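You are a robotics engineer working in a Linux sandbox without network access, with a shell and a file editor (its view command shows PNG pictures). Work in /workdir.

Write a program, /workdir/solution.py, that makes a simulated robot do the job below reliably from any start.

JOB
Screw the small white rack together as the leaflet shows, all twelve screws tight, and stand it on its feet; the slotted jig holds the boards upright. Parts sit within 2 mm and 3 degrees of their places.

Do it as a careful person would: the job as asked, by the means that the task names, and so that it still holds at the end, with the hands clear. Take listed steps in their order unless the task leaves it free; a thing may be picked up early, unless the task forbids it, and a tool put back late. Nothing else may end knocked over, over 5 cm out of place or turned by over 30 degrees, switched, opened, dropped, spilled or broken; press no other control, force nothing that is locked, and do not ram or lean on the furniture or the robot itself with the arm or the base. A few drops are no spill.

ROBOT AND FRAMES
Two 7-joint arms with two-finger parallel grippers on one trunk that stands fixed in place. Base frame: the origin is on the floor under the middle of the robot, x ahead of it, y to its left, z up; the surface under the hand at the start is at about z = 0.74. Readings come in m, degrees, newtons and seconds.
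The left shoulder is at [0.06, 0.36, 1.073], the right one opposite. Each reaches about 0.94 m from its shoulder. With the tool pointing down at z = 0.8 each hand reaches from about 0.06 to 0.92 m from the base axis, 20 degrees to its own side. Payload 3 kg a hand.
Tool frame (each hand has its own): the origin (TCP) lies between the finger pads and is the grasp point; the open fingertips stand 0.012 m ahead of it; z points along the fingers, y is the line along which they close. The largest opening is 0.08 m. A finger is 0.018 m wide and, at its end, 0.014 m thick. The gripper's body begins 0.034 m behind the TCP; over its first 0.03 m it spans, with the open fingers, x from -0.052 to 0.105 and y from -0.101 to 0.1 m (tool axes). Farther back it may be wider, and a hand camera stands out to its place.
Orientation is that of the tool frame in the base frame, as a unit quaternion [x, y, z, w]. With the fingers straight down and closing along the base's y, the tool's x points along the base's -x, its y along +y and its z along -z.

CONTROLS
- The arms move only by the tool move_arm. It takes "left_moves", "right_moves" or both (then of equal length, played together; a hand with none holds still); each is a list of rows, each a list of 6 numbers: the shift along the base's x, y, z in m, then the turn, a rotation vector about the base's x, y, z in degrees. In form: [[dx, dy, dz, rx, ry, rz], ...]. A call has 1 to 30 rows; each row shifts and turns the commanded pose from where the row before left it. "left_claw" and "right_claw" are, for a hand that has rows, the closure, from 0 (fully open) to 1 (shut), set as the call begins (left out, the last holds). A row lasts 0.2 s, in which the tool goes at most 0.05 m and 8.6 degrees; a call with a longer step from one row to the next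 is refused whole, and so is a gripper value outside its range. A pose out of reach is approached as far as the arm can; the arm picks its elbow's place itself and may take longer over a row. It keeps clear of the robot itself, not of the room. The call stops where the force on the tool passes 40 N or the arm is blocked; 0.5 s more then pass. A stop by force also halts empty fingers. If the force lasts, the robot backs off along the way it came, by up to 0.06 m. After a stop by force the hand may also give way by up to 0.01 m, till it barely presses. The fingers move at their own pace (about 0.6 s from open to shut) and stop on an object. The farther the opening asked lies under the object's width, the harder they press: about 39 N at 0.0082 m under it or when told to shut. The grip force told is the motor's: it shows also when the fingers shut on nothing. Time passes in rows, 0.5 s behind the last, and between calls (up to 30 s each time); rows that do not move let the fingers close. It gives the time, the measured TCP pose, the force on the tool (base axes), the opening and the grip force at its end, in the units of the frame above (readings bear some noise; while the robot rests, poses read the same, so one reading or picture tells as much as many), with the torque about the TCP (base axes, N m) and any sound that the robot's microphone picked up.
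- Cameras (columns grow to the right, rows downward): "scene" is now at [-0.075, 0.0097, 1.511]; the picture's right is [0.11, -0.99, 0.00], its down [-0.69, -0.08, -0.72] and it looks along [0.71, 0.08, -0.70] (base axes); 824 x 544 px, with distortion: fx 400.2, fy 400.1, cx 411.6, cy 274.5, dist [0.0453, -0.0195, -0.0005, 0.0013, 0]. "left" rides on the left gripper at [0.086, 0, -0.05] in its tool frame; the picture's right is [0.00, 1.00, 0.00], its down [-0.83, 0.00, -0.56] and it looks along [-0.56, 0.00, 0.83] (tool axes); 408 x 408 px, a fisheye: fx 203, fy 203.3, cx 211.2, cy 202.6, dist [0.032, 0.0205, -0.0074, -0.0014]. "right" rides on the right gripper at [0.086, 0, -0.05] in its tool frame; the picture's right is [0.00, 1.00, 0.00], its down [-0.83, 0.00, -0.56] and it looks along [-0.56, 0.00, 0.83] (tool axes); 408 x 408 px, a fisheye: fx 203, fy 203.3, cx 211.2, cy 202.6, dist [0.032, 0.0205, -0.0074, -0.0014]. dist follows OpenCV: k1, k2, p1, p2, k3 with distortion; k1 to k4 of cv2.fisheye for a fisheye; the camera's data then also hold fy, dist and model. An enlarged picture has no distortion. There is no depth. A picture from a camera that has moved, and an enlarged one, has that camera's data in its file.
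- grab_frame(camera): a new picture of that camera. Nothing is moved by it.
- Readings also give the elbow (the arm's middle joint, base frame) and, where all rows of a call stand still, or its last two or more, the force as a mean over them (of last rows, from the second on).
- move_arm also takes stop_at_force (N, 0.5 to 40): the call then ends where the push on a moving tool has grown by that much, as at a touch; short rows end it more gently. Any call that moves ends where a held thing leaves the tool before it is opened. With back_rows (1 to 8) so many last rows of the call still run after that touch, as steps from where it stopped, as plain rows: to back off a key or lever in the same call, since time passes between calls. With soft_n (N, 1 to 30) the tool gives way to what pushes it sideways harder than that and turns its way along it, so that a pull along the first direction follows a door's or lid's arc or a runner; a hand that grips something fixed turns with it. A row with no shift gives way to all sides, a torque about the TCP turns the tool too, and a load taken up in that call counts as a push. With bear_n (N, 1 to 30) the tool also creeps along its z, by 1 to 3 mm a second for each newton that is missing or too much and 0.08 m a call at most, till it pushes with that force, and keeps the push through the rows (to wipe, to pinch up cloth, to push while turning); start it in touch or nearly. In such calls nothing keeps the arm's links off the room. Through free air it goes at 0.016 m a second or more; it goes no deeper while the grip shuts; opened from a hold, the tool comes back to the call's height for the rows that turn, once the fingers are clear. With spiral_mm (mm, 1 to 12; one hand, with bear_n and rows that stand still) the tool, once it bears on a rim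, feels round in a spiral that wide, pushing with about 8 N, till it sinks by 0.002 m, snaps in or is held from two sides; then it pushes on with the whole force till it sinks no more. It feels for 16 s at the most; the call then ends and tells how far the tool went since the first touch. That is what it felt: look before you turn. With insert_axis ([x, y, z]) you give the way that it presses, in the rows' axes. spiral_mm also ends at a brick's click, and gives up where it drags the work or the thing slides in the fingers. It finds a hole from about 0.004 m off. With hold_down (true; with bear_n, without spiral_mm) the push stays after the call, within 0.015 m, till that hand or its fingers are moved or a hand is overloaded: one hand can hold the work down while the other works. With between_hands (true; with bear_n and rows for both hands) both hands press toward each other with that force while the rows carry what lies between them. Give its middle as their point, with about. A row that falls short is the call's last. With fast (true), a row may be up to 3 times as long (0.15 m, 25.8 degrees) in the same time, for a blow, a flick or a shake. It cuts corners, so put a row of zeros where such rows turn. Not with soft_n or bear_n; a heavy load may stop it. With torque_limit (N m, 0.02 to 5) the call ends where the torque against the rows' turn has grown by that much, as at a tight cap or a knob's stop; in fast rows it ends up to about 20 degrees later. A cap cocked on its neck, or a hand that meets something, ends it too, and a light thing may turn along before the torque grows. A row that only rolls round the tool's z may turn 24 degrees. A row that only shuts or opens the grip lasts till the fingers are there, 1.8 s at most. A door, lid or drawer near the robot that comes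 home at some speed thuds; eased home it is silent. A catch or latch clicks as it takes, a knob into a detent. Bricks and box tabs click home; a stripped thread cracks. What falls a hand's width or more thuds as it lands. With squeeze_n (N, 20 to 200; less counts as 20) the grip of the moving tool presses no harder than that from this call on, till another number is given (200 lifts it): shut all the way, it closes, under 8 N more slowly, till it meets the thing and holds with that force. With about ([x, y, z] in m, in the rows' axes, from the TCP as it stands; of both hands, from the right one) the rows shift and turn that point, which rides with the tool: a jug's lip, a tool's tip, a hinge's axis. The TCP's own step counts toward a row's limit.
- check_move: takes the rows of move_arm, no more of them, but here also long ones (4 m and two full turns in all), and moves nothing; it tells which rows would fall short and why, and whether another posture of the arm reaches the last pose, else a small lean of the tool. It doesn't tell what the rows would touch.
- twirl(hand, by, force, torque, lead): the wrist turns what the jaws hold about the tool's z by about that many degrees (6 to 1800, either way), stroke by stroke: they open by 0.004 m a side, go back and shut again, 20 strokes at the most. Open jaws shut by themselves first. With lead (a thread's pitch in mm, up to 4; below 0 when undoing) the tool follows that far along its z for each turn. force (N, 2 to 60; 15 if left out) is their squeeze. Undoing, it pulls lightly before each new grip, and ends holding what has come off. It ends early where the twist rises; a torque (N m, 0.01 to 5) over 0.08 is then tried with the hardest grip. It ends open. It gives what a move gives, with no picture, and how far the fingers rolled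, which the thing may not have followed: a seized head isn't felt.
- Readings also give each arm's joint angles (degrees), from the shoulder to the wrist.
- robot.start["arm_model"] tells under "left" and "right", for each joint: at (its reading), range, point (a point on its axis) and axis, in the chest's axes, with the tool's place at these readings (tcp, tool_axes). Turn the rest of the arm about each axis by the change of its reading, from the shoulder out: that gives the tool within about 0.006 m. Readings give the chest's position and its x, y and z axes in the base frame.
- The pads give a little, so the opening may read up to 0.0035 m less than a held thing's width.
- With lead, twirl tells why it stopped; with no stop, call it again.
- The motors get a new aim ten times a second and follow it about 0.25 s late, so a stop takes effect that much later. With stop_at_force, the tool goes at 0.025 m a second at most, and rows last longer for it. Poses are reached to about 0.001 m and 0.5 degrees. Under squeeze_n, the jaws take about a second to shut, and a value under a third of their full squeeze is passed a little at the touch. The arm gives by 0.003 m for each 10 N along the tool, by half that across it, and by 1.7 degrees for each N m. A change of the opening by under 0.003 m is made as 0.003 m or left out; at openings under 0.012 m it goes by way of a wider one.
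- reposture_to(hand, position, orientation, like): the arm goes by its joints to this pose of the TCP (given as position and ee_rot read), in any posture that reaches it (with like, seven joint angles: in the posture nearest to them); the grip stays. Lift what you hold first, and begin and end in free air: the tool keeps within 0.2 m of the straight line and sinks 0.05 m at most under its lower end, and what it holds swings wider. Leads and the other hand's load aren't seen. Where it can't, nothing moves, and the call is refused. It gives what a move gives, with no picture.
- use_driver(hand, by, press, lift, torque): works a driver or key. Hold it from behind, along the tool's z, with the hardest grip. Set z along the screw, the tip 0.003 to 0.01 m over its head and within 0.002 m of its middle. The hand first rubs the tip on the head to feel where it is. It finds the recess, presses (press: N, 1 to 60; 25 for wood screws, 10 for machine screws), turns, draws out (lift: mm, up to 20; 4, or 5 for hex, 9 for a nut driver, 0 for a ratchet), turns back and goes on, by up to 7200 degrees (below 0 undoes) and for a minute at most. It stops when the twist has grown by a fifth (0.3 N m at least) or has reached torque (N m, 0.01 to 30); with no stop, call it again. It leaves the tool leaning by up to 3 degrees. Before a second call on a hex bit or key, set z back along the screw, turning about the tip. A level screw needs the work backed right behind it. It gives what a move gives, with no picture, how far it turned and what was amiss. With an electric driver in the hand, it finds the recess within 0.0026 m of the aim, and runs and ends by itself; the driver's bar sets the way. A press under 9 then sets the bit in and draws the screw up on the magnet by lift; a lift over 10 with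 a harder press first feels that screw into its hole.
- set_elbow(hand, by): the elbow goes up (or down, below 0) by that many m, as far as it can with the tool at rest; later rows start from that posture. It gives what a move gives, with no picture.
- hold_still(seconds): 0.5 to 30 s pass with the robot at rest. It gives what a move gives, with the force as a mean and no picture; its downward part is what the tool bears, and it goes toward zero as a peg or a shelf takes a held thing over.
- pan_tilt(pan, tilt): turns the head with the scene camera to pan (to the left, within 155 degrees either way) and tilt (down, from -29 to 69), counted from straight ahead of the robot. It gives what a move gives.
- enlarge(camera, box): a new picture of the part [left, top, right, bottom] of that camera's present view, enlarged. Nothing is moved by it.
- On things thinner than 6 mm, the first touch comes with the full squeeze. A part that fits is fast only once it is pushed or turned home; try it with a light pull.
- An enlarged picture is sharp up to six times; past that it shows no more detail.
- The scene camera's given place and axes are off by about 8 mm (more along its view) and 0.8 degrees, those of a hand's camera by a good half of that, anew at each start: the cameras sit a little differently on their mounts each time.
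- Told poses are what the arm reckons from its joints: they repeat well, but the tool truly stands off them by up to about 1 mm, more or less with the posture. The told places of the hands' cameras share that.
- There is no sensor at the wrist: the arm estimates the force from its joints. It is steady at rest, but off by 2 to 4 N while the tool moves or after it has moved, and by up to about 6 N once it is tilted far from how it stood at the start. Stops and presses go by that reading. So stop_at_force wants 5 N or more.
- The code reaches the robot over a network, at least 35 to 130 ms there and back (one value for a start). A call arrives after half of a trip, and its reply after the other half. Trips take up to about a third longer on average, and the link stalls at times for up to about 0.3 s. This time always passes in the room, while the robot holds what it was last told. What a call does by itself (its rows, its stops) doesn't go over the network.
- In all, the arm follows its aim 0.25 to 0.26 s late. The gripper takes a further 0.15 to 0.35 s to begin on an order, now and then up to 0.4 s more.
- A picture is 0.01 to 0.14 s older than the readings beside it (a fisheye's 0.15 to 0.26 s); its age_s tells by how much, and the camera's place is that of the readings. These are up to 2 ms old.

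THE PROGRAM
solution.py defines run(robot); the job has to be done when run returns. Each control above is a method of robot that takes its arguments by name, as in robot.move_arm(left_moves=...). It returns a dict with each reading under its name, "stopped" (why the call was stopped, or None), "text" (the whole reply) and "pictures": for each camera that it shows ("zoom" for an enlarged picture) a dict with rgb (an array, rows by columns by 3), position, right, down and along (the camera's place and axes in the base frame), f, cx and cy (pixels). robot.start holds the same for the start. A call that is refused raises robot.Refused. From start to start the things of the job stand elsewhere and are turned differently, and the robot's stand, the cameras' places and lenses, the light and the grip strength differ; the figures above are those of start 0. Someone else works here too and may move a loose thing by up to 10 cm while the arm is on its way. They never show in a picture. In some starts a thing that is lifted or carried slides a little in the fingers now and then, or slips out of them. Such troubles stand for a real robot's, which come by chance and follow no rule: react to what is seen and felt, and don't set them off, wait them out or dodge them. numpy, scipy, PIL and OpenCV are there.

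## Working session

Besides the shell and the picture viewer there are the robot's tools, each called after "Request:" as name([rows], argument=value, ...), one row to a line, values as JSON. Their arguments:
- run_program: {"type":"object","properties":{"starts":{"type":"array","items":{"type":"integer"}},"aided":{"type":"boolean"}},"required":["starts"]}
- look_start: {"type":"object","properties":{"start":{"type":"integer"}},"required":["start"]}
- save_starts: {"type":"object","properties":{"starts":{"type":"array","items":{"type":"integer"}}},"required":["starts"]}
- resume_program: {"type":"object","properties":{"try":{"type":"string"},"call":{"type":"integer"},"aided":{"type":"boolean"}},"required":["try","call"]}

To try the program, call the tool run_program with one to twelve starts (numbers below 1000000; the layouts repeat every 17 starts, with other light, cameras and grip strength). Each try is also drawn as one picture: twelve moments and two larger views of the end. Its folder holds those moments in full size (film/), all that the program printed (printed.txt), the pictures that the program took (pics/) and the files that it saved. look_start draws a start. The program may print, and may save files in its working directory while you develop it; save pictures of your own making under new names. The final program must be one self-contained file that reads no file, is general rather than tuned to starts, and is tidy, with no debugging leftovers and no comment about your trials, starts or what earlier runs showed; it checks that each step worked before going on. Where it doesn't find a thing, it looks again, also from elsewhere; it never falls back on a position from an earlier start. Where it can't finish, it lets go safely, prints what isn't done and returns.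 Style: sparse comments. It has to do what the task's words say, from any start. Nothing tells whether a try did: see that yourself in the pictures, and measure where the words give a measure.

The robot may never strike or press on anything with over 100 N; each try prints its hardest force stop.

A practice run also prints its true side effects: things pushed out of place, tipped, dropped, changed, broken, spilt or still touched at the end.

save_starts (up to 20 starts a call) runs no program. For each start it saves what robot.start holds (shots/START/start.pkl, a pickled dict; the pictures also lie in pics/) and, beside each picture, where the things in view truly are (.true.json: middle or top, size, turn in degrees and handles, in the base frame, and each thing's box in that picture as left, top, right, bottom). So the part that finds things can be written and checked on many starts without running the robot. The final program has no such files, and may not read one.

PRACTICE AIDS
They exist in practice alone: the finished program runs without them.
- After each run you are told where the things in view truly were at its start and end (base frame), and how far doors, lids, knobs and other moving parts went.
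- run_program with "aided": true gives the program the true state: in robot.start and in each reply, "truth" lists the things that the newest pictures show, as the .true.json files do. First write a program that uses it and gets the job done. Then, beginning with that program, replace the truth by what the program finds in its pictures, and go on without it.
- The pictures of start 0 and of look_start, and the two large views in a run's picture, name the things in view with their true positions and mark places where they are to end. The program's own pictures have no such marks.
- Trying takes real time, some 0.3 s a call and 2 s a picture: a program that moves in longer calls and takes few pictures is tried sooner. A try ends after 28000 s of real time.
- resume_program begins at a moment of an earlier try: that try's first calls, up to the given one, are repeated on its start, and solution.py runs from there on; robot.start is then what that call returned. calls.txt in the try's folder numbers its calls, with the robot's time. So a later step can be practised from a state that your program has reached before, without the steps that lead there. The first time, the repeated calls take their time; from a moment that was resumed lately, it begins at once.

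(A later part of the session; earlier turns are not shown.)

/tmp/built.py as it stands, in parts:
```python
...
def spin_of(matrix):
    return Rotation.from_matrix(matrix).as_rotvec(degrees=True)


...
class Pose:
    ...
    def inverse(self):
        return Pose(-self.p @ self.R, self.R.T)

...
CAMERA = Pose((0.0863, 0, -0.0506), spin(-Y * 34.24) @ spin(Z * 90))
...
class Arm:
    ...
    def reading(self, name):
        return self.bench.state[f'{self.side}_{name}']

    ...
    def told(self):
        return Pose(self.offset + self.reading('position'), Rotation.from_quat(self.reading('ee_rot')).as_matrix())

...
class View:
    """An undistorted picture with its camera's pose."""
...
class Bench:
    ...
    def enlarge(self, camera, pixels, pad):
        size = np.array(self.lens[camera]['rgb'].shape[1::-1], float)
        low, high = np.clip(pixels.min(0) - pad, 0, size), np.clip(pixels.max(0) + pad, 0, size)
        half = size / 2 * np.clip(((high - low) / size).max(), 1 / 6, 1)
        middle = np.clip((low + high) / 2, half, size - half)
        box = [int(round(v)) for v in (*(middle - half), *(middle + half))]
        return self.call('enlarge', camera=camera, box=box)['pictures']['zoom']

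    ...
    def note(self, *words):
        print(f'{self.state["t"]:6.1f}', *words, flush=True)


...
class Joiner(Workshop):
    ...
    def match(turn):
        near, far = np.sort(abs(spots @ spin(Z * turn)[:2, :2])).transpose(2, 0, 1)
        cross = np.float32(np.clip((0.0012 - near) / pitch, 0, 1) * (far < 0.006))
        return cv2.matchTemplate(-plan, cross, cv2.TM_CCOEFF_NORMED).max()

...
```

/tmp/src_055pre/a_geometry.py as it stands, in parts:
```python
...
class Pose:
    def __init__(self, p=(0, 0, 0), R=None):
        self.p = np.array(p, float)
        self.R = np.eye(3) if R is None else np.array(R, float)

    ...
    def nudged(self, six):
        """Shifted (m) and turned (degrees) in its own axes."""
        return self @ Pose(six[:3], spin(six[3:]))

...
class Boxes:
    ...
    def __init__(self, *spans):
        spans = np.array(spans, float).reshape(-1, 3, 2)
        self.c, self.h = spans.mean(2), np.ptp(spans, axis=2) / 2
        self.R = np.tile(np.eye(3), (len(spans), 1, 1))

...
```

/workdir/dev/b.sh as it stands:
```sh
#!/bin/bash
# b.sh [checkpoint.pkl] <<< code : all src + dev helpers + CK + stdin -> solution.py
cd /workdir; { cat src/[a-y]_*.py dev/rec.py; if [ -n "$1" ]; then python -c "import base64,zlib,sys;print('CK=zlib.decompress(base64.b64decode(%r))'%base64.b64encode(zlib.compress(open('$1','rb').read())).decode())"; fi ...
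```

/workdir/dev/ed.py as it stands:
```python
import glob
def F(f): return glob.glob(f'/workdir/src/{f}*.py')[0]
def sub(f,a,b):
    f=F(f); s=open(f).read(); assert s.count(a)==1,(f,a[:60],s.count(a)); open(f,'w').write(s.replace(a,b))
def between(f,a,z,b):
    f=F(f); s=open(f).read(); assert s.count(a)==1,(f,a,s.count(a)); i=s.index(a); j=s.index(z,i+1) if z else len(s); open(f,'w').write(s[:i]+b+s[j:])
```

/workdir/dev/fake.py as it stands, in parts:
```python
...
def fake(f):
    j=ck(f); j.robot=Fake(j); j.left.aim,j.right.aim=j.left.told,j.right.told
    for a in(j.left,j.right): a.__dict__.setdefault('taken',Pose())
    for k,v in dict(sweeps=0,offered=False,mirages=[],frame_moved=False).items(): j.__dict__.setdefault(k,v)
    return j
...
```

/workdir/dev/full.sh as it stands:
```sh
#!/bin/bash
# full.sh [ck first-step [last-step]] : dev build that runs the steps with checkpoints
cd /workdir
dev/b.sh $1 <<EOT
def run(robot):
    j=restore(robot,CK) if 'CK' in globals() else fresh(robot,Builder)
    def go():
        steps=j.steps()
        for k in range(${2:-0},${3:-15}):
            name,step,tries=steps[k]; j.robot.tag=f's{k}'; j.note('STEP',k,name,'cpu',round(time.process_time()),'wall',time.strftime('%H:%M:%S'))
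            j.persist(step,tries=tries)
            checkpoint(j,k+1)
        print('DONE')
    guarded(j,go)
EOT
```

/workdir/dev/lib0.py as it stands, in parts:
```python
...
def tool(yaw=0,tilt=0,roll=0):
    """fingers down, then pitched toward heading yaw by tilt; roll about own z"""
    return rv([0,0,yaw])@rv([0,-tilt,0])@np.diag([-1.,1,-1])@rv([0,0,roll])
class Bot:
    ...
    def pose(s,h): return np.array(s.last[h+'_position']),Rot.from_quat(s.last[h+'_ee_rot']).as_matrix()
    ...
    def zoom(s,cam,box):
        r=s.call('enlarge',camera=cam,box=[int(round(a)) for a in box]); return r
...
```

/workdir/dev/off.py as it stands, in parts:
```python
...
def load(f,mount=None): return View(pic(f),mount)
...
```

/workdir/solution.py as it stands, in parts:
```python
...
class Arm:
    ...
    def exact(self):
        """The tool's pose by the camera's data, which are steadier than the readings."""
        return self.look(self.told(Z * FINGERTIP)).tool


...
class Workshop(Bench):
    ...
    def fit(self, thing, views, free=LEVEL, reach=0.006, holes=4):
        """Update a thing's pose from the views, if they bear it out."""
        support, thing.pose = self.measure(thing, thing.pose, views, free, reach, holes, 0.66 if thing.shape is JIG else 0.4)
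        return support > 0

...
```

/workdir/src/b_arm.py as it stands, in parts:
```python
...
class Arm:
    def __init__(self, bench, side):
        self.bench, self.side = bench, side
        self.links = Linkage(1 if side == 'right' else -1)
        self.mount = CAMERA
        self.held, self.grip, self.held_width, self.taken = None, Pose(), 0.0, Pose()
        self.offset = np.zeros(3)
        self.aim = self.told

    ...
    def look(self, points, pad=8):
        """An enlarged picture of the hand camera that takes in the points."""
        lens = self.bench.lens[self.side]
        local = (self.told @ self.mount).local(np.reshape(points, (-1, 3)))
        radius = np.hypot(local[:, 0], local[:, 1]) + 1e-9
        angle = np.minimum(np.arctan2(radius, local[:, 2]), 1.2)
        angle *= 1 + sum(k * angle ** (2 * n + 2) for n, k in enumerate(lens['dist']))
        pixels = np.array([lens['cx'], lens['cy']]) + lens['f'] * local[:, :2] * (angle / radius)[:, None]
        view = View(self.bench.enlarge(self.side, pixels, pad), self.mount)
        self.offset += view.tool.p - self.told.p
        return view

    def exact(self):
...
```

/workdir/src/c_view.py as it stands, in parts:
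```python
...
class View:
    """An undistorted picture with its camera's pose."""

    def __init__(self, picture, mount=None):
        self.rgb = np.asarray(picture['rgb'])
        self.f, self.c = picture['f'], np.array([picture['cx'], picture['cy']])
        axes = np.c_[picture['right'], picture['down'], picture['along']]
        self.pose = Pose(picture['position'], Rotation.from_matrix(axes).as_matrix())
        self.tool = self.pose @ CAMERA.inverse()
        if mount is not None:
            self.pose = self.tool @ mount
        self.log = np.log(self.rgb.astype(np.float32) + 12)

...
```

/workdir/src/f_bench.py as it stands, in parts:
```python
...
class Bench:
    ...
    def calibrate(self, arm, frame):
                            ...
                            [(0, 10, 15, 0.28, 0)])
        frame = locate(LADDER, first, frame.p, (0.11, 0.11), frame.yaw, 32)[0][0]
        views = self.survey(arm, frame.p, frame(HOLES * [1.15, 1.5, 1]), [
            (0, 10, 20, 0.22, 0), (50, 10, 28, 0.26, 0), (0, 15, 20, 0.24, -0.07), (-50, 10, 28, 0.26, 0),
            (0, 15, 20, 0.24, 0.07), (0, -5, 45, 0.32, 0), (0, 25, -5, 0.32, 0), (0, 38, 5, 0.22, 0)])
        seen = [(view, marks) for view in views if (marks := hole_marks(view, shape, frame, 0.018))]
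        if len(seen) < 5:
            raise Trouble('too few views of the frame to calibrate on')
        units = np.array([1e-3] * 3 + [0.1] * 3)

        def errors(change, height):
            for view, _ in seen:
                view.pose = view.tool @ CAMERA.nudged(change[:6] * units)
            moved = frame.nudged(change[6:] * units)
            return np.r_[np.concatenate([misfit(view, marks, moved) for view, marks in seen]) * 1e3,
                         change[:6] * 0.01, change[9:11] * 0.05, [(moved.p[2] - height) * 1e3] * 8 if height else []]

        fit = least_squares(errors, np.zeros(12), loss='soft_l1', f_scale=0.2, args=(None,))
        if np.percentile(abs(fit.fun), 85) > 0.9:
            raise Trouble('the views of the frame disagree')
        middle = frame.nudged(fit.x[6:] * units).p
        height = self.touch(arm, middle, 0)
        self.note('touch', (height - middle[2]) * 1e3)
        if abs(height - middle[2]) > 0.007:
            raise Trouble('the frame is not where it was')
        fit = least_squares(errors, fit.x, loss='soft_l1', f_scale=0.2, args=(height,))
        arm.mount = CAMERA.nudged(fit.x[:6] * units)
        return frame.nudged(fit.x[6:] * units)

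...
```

```bash
cd /workdir; cat > /tmp/m1.py <<'E'
exec(open('/workdir/dev/off.py').read())
import re
for run in sys.argv[1:]:
    run=f'/workdir/runs/{run}'
    pos={}
    for line in open(f'{run}/moves.txt'):
        m=re.match(r'(\d+) \w+ (\w) (\[[^]]*\])',line)
        if m: pos[int(m[1])]=(m[2],np.array(eval(m[3])))
    L=pickle.load(open(f'{run}/log.pkl','rb')); fs=sorted(glob.glob(f'{run}/pics/*zoom.json'),key=lambda f:int(os.path.basename(f).split('_')[0]))[-len(L):]
    out={'left':[],'right':[]}
    for l,f in zip(L,fs):
        if l['cam']=='scene' or l['n']-1 not in pos or pos[l['n']-1][0]!=l['cam'][0]: continue
        z=json.load(open(f)); z['rgb']=np.zeros((2,2,3)); v=View(z); d=v.tool.p-pos[l['n']-1][1]
        out[l['cam']].append(np.r_[d,d@v.tool.R]*1e3)
    for k,v in out.items():
        v=np.array(v); print(run[-11:],k,len(v),'base',v[:,:3].mean(0).round(1),v[:,:3].std(0).round(1),'tool',v[:,3:].mean(0).round(1),v[:,3:].std(0).round(1))
E
python3 /tmp/m1.py 055_start94 055_start93 055_start98 055_start103 055_start95 053_start82 053_start88; cat runs/055_start94/pics/$(ls runs/055_start94/pics | grep zoom.json | sed -n 20p)
```

```text
055_start94 left 91 base [-0.9  0.7  0. ] [0.2 0.2 0.2] tool [ 0.4  0.1 -0.2] [0.8 0.7 0.4]
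055_start94 right 614 base [ 4.5  0.9 -3. ] [1.3 0.8 0.9] tool [-3.3  0.4  4.7] [0.2 0.2 0.2]
055_start93 left 65 base [-0.8 -1.   0.1] [0.2 0.1 0.1] tool [ 0.2 -0.5 -0.3] [0.6 1.  0.4]
055_start93 right 309 base [-1.2  0.1 -1.7] [0.6 0.4 0.3] tool [1.9 0.2 1.1] [0.2 0.2 0.2]
055_start98 left 81 base [ 0.9 -1.   0. ] [0.2 0.2 0.2] tool [-0.7 -0.4  0.4] [0.5 0.8 0.3]
055_start98 right 276 base [-0.2 -0.4 -0. ] [0.2 0.2 0.2] tool [ 0.2 -0.3 -0.1] [0.2 0.3 0.2]
55_start103 left 66 base [0.6 1.  0.1] [0.2 0.1 0.2] tool [-0.2  0.4  0.1] [0.4 1.  0.4]
55_start103 right 296 base [ 0.6 -0.1  0.1] [0.2 0.2 0.2] tool [-0.5 -0.2  0.2] [0.2 0.2 0.2]
055_start95 left 69 base [-1.1  0.   0. ] [0.2 0.2 0.1] tool [ 0.7 -0.2 -0.4] [0.6 0.3 0.4]
055_start95 right 219 base [-0.1  0.7  0. ] [0.2 0.2 0.2] tool [-0.1  0.6  0. ] [0.2 0.2 0.1]
053_start82 left 59 base [0.9 1.  0.2] [0.2 0.2 0.2] tool [-0.5  0.6  0.2] [0.5 0.9 0.5]
053_start82 right 228 base [ 0.7 -0.2  0.2] [0.2 0.2 0.2] tool [-0.6 -0.4  0.1] [0.3 0.2 0.2]
053_start88 left 64 base [-1.  -0.5  0. ] [0.2 0.2 0.2] tool [ 0.7 -0.5 -0.4] [0.4 0.5 0.3]
053_start88 right 309 base [-0.2  0.3 -0. ] [0.2 0.2 0.2] tool [ 0.1  0.3 -0. ] [0.2 0.2 0.2]
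{"position": [0.5168, 0.0837, 0.9571], "right": [-0.294, 0.9558, -0.0022], "down": [0.6206, 0.1926, 0.7602], "along": [0.7269, 0.2222, -0.6498], "f": 263.9, "cx": 320.4, "cy": 319.1, "age_s": 0.231}
```

Request:
save_starts(starts=[84,85,86,87,88,89,90,91,92,93,94,95,96,97,98,99,100,101,102,103])

```text
shots/84: start.pkl, pics/000_scene.true.json, pics/000_right.true.json, pics/000_left.true.json
shots/85: start.pkl, pics/000_scene.true.json, pics/000_right.true.json, pics/000_left.true.json
shots/86: start.pkl, pics/000_scene.true.json, pics/000_right.true.json, pics/000_left.true.json
shots/87: start.pkl, pics/000_scene.true.json, pics/000_right.true.json, pics/000_left.true.json
shots/88: start.pkl, pics/000_scene.true.json, pics/000_right.true.json, pics/000_left.true.json
shots/89: start.pkl, pics/000_scene.true.json, pics/000_right.true.json, pics/000_left.true.json
shots/90: start.pkl, pics/000_scene.true.json, pics/000_right.true.json, pics/000_left.true.json
shots/91: start.pkl, pics/000_scene.true.json, pics/000_right.true.json, pics/000_left.true.json
shots/92: start.pkl, pics/000_scene.true.json, pics/000_right.true.json, pics/000_left.true.json
shots/93: start.pkl, pics/000_scene.true.json, pics/000_right.true.json, pics/000_left.true.json
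shots/94: start.pkl, pics/000_scene.true.json, pics/000_right.true.json, pics/000_left.true.json
shots/95: start.pkl, pics/000_scene.true.json, pics/000_right.true.json, pics/000_left.true.json
shots/96: start.pkl, pics/000_scene.true.json, pics/000_right.true.json, pics/000_left.true.json
shots/97: start.pkl, pics/000_scene.true.json, pics/000_right.true.json, pics/000_left.true.json
shots/98: start.pkl, pics/000_scene.true.json, pics/000_right.true.json, pics/000_left.true.json
shots/99: start.pkl, pics/000_scene.true.json, pics/000_right.true.json, pics/000_left.true.json
shots/100: start.pkl, pics/000_scene.true.json, pics/000_right.true.json, pics/000_left.true.json
shots/101: start.pkl, pics/000_scene.true.json, pics/000_right.true.json, pics/000_left.true.json
shots/102: start.pkl, pics/000_scene.true.json, pics/000_right.true.json, pics/000_left.true.json
shots/103: start.pkl, pics/000_scene.true.json, pics/000_right.true.json, pics/000_left.true.json
```

```bash
cd /workdir; cat > /tmp/m2.py <<'E'
exec(open('/workdir/dev/off.py').read())
np.set_printoptions(precision=1)
for f in sorted(glob.glob('/workdir/shots/*/start.pkl'),key=lambda f:int(f.split('/')[-2])):
    s=pickle.load(open(f,'rb')); row=[]
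    for side in('left','right'):
        T=Pose(s[side+'_position'],Rotation.from_quat(s[side+'_ee_rot']).as_matrix()); z=s['pictures'][side]; v=View(z)
        m=T.inverse()@v.pose; row+=[(m.p-CAMERA.p)*1e3,spin_of(m.R@CAMERA.R.T),round(z['f'])]
    print(f.split('/')[-2],*row)
print([k for k in s if k!='pictures'],[k for k in z])
E
python3 /tmp/m2.py
```

```text
0 [-0.3  1.1 -0. ] [ 0.1 -0.  -0.1] 203 [-0.5 -0.1  0. ] [ 0.1 -0.  -0.1] 203
1 [ 0.9  1.3 -0.3] [ 0.1 -0.  -0.1] 203 [-0.6  0.4 -0.2] [ 0.1  0.  -0.1] 203
2 [0.5 1.  0. ] [ 0.1 -0.1 -0. ] 203 [-0.4  0.4 -0.4] [ 0.  -0.1 -0. ] 203
3 [-0.7 -1.4 -0.1] [ 0.  -0.  -0.2] 203 [ 0.1 -0.4  0.1] [-0.  -0.  -0.2] 203
4 [-1.2 -0.8 -0.2] [-0.1 -0.  -0. ] 203 [ 0.1 -0.5 -0.1] [-0.1  0.1 -0. ] 203
5 [ 0.2 -0.8  0. ] [ 0.  -0.1  0.1] 203 [ 0.3 -0.1 -0.2] [-0.  -0.   0.1] 203
6 [0.3 1.  0.1] [-0.1  0.1 -0.1] 203 [-0.4  0.4 -0.1] [-0.1  0.  -0. ] 203
7 [ 1.1 -0.1 -0.3] [-0.1  0.  -0.1] 203 [0.3 0.2 0.2] [-0.   0.1 -0.1] 203
8 [-0.3  1.2  0.1] [-0.1 -0.1 -0.1] 203 [-0.4  0.   0.1] [-0.1 -0.1 -0.1] 203
9 [-0.3 -1.3 -0.1] [-0.   0.1  0. ] 203 [ 0.  -0.3  0. ] [-0.1  0.1  0. ] 203
10 [ 0.5 -1.5 -0.3] [-0.1 -0.1  0. ] 203 [ 0.3  0.1 -0.1] [-0.1 -0.  -0. ] 203
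11 [-0.1 -1.1  0.1] [ 0. -0. -0.] 203 [ 0.2 -0.3 -0.1] [ 0. -0. -0.] 203
12 [-0.4 -1.1  0.1] [0.1 0.1 0.1] 203 [ 0.3 -0.6 -0.1] [0.1 0.1 0. ] 203
13 [-1.   0.9 -0.1] [0.  0.1 0. ] 203 [-0.5  0.1 -0.1] [0.  0.1 0.1] 203
14 [ 1.3  0.  -0.4] [-0.   0.1 -0. ] 203 [0.3 0.5 0.2] [-0.  0. -0.] 203
15 [-1.1  1.   0.1] [ 0.  -0.1 -0.1] 203 [-0.5 -0.1  0.1] [ 0.  -0.  -0.1] 203
16 [ 0.1 -0.9 -0.1] [ 0.1 -0.   0. ] 203 [0.4 0.1 0. ] [ 0.1 -0.1  0. ] 203
84 [-0.8 -1.7 -0.2] [ 0.   0.1 -0. ] 203 [ 0.4 -0.5 -0.1] [-0.   0.1 -0.1] 203
85 [-1.6  0.2 -0.3] [ 0.   0.1 -0.1] 203 [-0.5 -0.6  0.2] [ 0.   0.1 -0.1] 203
86 [ 0.6  1.4 -0.3] [ 0.1 -0.   0. ] 203 [-0.5  0.5 -0.3] [ 0.  -0.1  0. ] 203
87 [-0.6 -1.3 -0.5] [-0.  -0.1 -0. ] 203 [ 0.3 -0.5  0.2] [-0.  -0.1  0. ] 203
88 [ 1.  -0.4 -0.1] [0.  0.1 0. ] 203 [0.3 0.4 0.1] [0. 0. 0.] 203
89 [-1.2  0.1  0.2] [-0. -0. -0.] 203 [-0.6 -0.4 -0.1] [-0. -0. -0.] 203
90 [-0.4 -1.6  0.2] [ 0.  0. -0.] 203 [ 0.2 -0.1 -0.4] [ 0.  0. -0.] 203
91 [-1.2  0.8 -0.2] [-0.  0. -0.] 203 [-0.5 -0.6 -0.1] [ 0.  -0.  -0.1] 203
92 [ 0.2 -1.   0. ] [ 0.  -0.1  0. ] 203 [ 0.5 -0.1 -0.1] [ 0. -0.  0.] 203
93 [ 0.8 -1.   0.1] [0. 0. 0.] 203 [2.2 0.4 1.4] [0. 0. 0.] 203
94 [ 0.8  0.9 -0.3] [0.  0.1 0. ] 203 [-3.2  0.6  4.7] [0.  0.  0.1] 203
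95 [ 1.2  0.1 -0.2] [-0.1  0.  -0.1] 203 [0.2 0.5 0. ] [-0.1  0.  -0.1] 203
96 [-1.3  0.8 -0.3] [0.1 0.2 0. ] 203 [-0.3 -0.5 -0.2] [0.1 0.  0. ] 203
97 [ 0.6 -0.8 -0.1] [ 0.   0.1 -0. ] 203 [0.2 0.4 0.2] [0.1 0.  0. ] 203
98 [-1.1 -1.1 -0.3] [-0.   0.1 -0.1] 203 [ 0.2 -0.7  0.2] [-0.   0.1 -0.1] 203
99 [-0.8  0.6  0.3] [ 0.1  0.1 -0.1] 203 [-0.4  0.  -0.2] [ 0.1  0.1 -0. ] 203
100 [ 0.5 -1.1 -0.1] [-0.  0.  0.] 203 [ 0.7  0.1 -0.4] [-0.   0.1 -0.1] 203
101 [ 1.2  0.1 -0.1] [-0.1  0.1 -0.2] 203 [-0.   0.5  0.1] [-0.   0.1 -0.1] 203
102 [ 0.4  1.4 -0.1] [0.1 0.1 0. ] 203 [-0.7  0.2 -0.1] [0.1 0.1 0. ] 203
103 [-0.9  1.1 -0.3] [ 0. -0.  0.] 203 [-0.7  0.2 -0.1] [-0.1 -0.   0.1] 203
['stopped', 'text', 't', 'left_position', 'left_ee_rot', 'left_ft_force', 'left_wrist_torque', 'left_grip_width', 'left_finger_force', 'left_joint angles', 'left_elbow', 'right_position', 'right_ee_rot', 'right_ft_force', 'right_wrist_torque', 'right_grip_width', 'right_finger_force', 'right_joint angles', 'right_elbow', 'chest position', 'chest axes', 'head pan, tilt', 'arm_model'] ['position', 'right', 'down', 'along', 'f', 'cx', 'cy', 'fy', 'dist', 'model', 'age_s', 'rgb']
```

```bash
cd /workdir; cat > /tmp/p.py <<'E'
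exec(open('/workdir/dev/ed.py').read())
sub('c_',"""    def __init__(self, picture, mount=None):""","""    def __init__(self, picture, mount=None, given=CAMERA):""")
sub('c_',"self.pose @ CAMERA.inverse()","self.pose @ given.inverse()")
sub('c_','''    """An undistorted picture with its camera's pose."""''','''    """An undistorted picture with its camera's pose. A hand's camera has a given place on it, and a true mount."""''')
sub('b_',"        self.mount = CAMERA\n","        self.mount = self.given = CAMERA\n")
sub('b_',"""        view = View(self.bench.enlarge(self.side, pixels, pad), self.mount)
        self.offset += view.tool.p - self.told.p
        return view
""",'''        view = View(self.bench.enlarge(self.side, pixels, pad), self.mount, self.given)
        self.offset = view.offset = view.tool.p - self.reading('position')
        return view

    def place_camera(self, views):
        """Tell the camera's given place on the hand from the readings' own offset, by views in many attitudes."""
        rows = np.vstack([np.c_[view.tool.R, X, Y] for view in views] + [0.25 * np.eye(5)[3:]])
        *shift, x, y = np.linalg.lstsq(rows, np.concatenate([view.offset for view in views] + [(0, 0)]), rcond=None)[0]
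        for view in views:
            view.tool -= view.tool.R @ shift
        self.given, self.mount, self.offset = self.given + shift, self.mount + shift, np.array([x, y, 0])
        self.aim = self.told
        self.bench.note('camera', np.array(shift) * 1e3, self.offset * 1e3)
''')
sub('f_',"""        units = np.array([1e-3] * 3 + [0.1] * 3)
""","""        arm.place_camera(views)
        units = np.array([1e-3] * 3 + [0.1] * 3)
""")
sub('f_',"view.tool @ CAMERA.nudged(","view.tool @ arm.given.nudged(")
sub('f_',"arm.mount = CAMERA.nudged(","arm.mount = arm.given.nudged(")
E
python3 /tmp/p.py; grep -n "CAMERA" src/*.py | cut -c1-140; sed -n 70,125p src/a_geometry.py; cat > /tmp/m3.py <<'E'
exec(open('/workdir/dev/off.py').read())
import re
np.set_printoptions(precision=2)
for run in sorted(glob.glob('/workdir/runs/055_*')):
    pos={}
    for line in open(f'{run}/moves.txt'):
        m=re.match(r'(\d+) \w+ (\w) (\[[^]]*\])',line)
        if m: pos[int(m[1])]=(m[2],np.array(eval(m[3])))
    L=pickle.load(open(f'{run}/log.pkl','rb')); fs=sorted(glob.glob(f'{run}/pics/*zoom.json'),key=lambda f:int(os.path.basename(f).split('_')[0]))[-len(L):]
    out={'left':[],'right':[]}
    for l,f in zip(L,fs):
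        if l['cam']=='scene' or l['n']-1 not in pos or pos[l['n']-1][0]!=l['cam'][0] or l['tag']!='s0': continue
        z=json.load(open(f)); z['rgb']=np.zeros((2,2,3)); v=View(z); v.offset=v.tool.p-pos[l['n']-1][1]; out[l['cam']].append(v)
    row=[]
    for k,v in out.items():
        a=types.SimpleNamespace(given=CAMERA,mount=CAMERA,told=None,bench=types.SimpleNamespace(note=lambda *w:row.extend(w[1:])))
        Arm.place_camera(a,v[1:9])
    print(run[-8:],*row)
E
python3 /tmp/m3.py
```

```text
src/b_arm.py:9:CAMERA = Pose((0.0863, 0, -0.0506), spin(-Y * 34.24) @ spin(Z * 90))
src/b_arm.py:15:             ) + Boxes([(-0.0135, 0.0135), (-0.0135, 0.0135), (-0.026, -0.004)]).at(CAMERA)
src/b_arm.py:118:        self.mount = self.given = CAMERA
src/c_view.py:8:    def __init__(self, picture, mount=None, given=CAMERA):
src/f_bench.py:7:    return Pose.holding(CAMERA.p + spin(-Y * ahead) @ Z * distance, target, attitude(yaw, tilt))
def attitude(yaw=0, tilt=0, roll=0):
    """Fingers down, pitched toward the heading; with roll 0 the camera is on the near side."""
    return spin(Z * yaw) @ spin(-Y * tilt) @ np.diag([-1.0, 1, -1]) @ spin(Z * roll)


class Pose:
    def __init__(self, p=(0, 0, 0), R=None):
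        self.p = np.array(p, float)
        self.R = np.eye(3) if R is None else np.array(R, float)

    @staticmethod
    def flat(x, y, z, yaw):
        return Pose((x, y, z), spin(Z * yaw))

    @staticmethod
    def holding(local, place, R):
        """The pose with axes R that has its point `local` at `place`."""
        return Pose(np.asarray(place) - R @ np.asarray(local), R)

    def __call__(self, points):
        return self.p + np.asarray(points, float) @ self.R.T

    def __matmul__(self, other):
        return Pose(self(other.p), self.R @ other.R)

    def __add__(self, shift):
        return Pose(self.p + shift, self.R)

    def __sub__(self, shift):
        return Pose(self.p - shift, self.R)

    @property
    def yaw(self):
        return heading(self.R[:, 0])

    def local(self, points):
        return (np.asarray(points, float) - self.p) @ self.R

    def inverse(self):
        return Pose(-self.p @ self.R, self.R.T)

    def at_height(self, z):
        return Pose((self.p[0], self.p[1], z), self.R)

    def turned(self, R, about=None):
        about = self.p if about is None else about
        return Pose(about + R @ (self.p - about), R @ self.R)

    def back(self, distance):
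        return self - self.R[:, 2] * distance

    def nudged(self, six):
        """Shifted (m) and turned (degrees) in its own axes."""
        return self @ Pose(six[:3], spin(six[3:]))

    def apart(self, other):
start100 [-0.18  0.11 -0.03] [-0.66 -1.23  0.  ] [-0.12 -0.04 -0.03] [-0.56  0.17  0.  ]
start101 [0.01 0.37 0.04] [-1.06  0.06  0.  ] [-0.15  0.15  0.08] [-0.17  0.59  0.  ]
start102 [-0.13  0.18  0.01] [-0.75  1.04  0.  ] [-0.18 -0.08  0.2 ] [0.22 0.44 0.  ]
start103 [-0.06  0.08 -0.08] [0.49 0.89 0.  ] [-0.19 -0.31  0.14] [0.38 0.04 0.  ]
_start92 [-0.07 -0.26 -0.16] [-0.22 -0.75  0.  ] [-0.33  0.07 -0.03] [-0.55 -0.09  0.  ]
_start93 [-0.12 -0.53 -0.05] [-0.69 -0.53  0.  ] [ 1.53 -0.06  1.22] [-0.47  0.36  0.  ]
_start94 [-0.09 -0.02 -0.  ] [-0.98  0.67  0.  ] [-3.44 -0.09  4.68] [-0.09  0.42  0.  ]
_start95 [ 0.1   0.34 -0.1 ] [-1.15 -0.31  0.  ] [-0.16  0.29  0.1 ] [-0.36  0.37  0.  ]
_start96 [ 0.07 -0.05 -0.06] [1.28 0.65 0.  ] [-0.12 -0.37  0.09] [0.26 0.04 0.  ]
_start97 [-0.05 -0.06  0.03] [-0.76 -0.62  0.  ] [0.04 0.07 0.08] [-0.29  0.26  0.  ]
_start98 [0.01 0.02 0.13] [ 0.81 -1.1   0.  ] [ 0.03 -0.07  0.09] [-0.33 -0.24  0.  ]
_start99 [-0.24 -0.04  0.04] [0.52 0.7  0.  ] [-0.13  0.14  0.16] [ 0.35 -0.26  0.  ]
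```

```bash
cd /workdir; cat > /tmp/p.py <<'E'
exec(open('/workdir/dev/ed.py').read())
between('b_',"        *shift, x, y = np.linalg","    def exact(",'''        fit = np.linalg.lstsq(rows, np.concatenate([view.offset for view in views] + [(0, 0)]), rcond=None)[0]
        self.bench.note('camera', fit * 1e3)
        if np.linalg.norm(shift := fit[:3]) > 0.0007:
            for view in views:
                view.tool -= view.tool.R @ shift
            self.given, self.mount, self.offset = self.given + shift, self.mount + shift, np.r_[fit[3:], 0]
            self.aim = self.told

''')
E
python3 /tmp/p.py; sed -i "s/^    for a in(j.left,j.right): a.__dict__.setdefault('taken',Pose())/&; a.__dict__.setdefault('given',CAMERA)/; s/dict(sweeps=0,/dict(proven_grip=DRIVER_GRIP.inverse(),sweeps=0,/" dev/fake.py; for s in s1 s2 s3 k4; do python3 /tmp/$s.py 2>&1 | tail -2 | cut -c1-160; done; sed -i 's/row.extend(w\[1:\])/row.extend(w[1:])/' /tmp/m3.py; python3 /tmp/m3.py | sed -n 6,7p; dev/full.sh; python3 -m pyflakes solution.py 2>/dev/null | head; cp -r src /tmp/src_057pre
```

```text
    standing 1.0 100 [0. 0. 0.]
['jig', 'holder', 'driver', 'hand driver', 'insert', 'backdrop', 'backdrop', 'rack']
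    screws 0 []
runs/050_start65/ck_11.pkl [1, 1, 1, 1, 1, 1, 1, 1, 1, 1, 1] 30
    raise Failure(trouble) from None
Failure: the fingers missed the driver (opening 0.0 mm)
    raked None
True
_start93 [-0.12 -0.53 -0.05 -0.69 -0.53] [ 1.53 -0.06  1.22 -0.47  0.36]
_start94 [-0.09 -0.02 -0.   -0.98  0.67] [-3.44 -0.09  4.68 -0.09  0.42]
```

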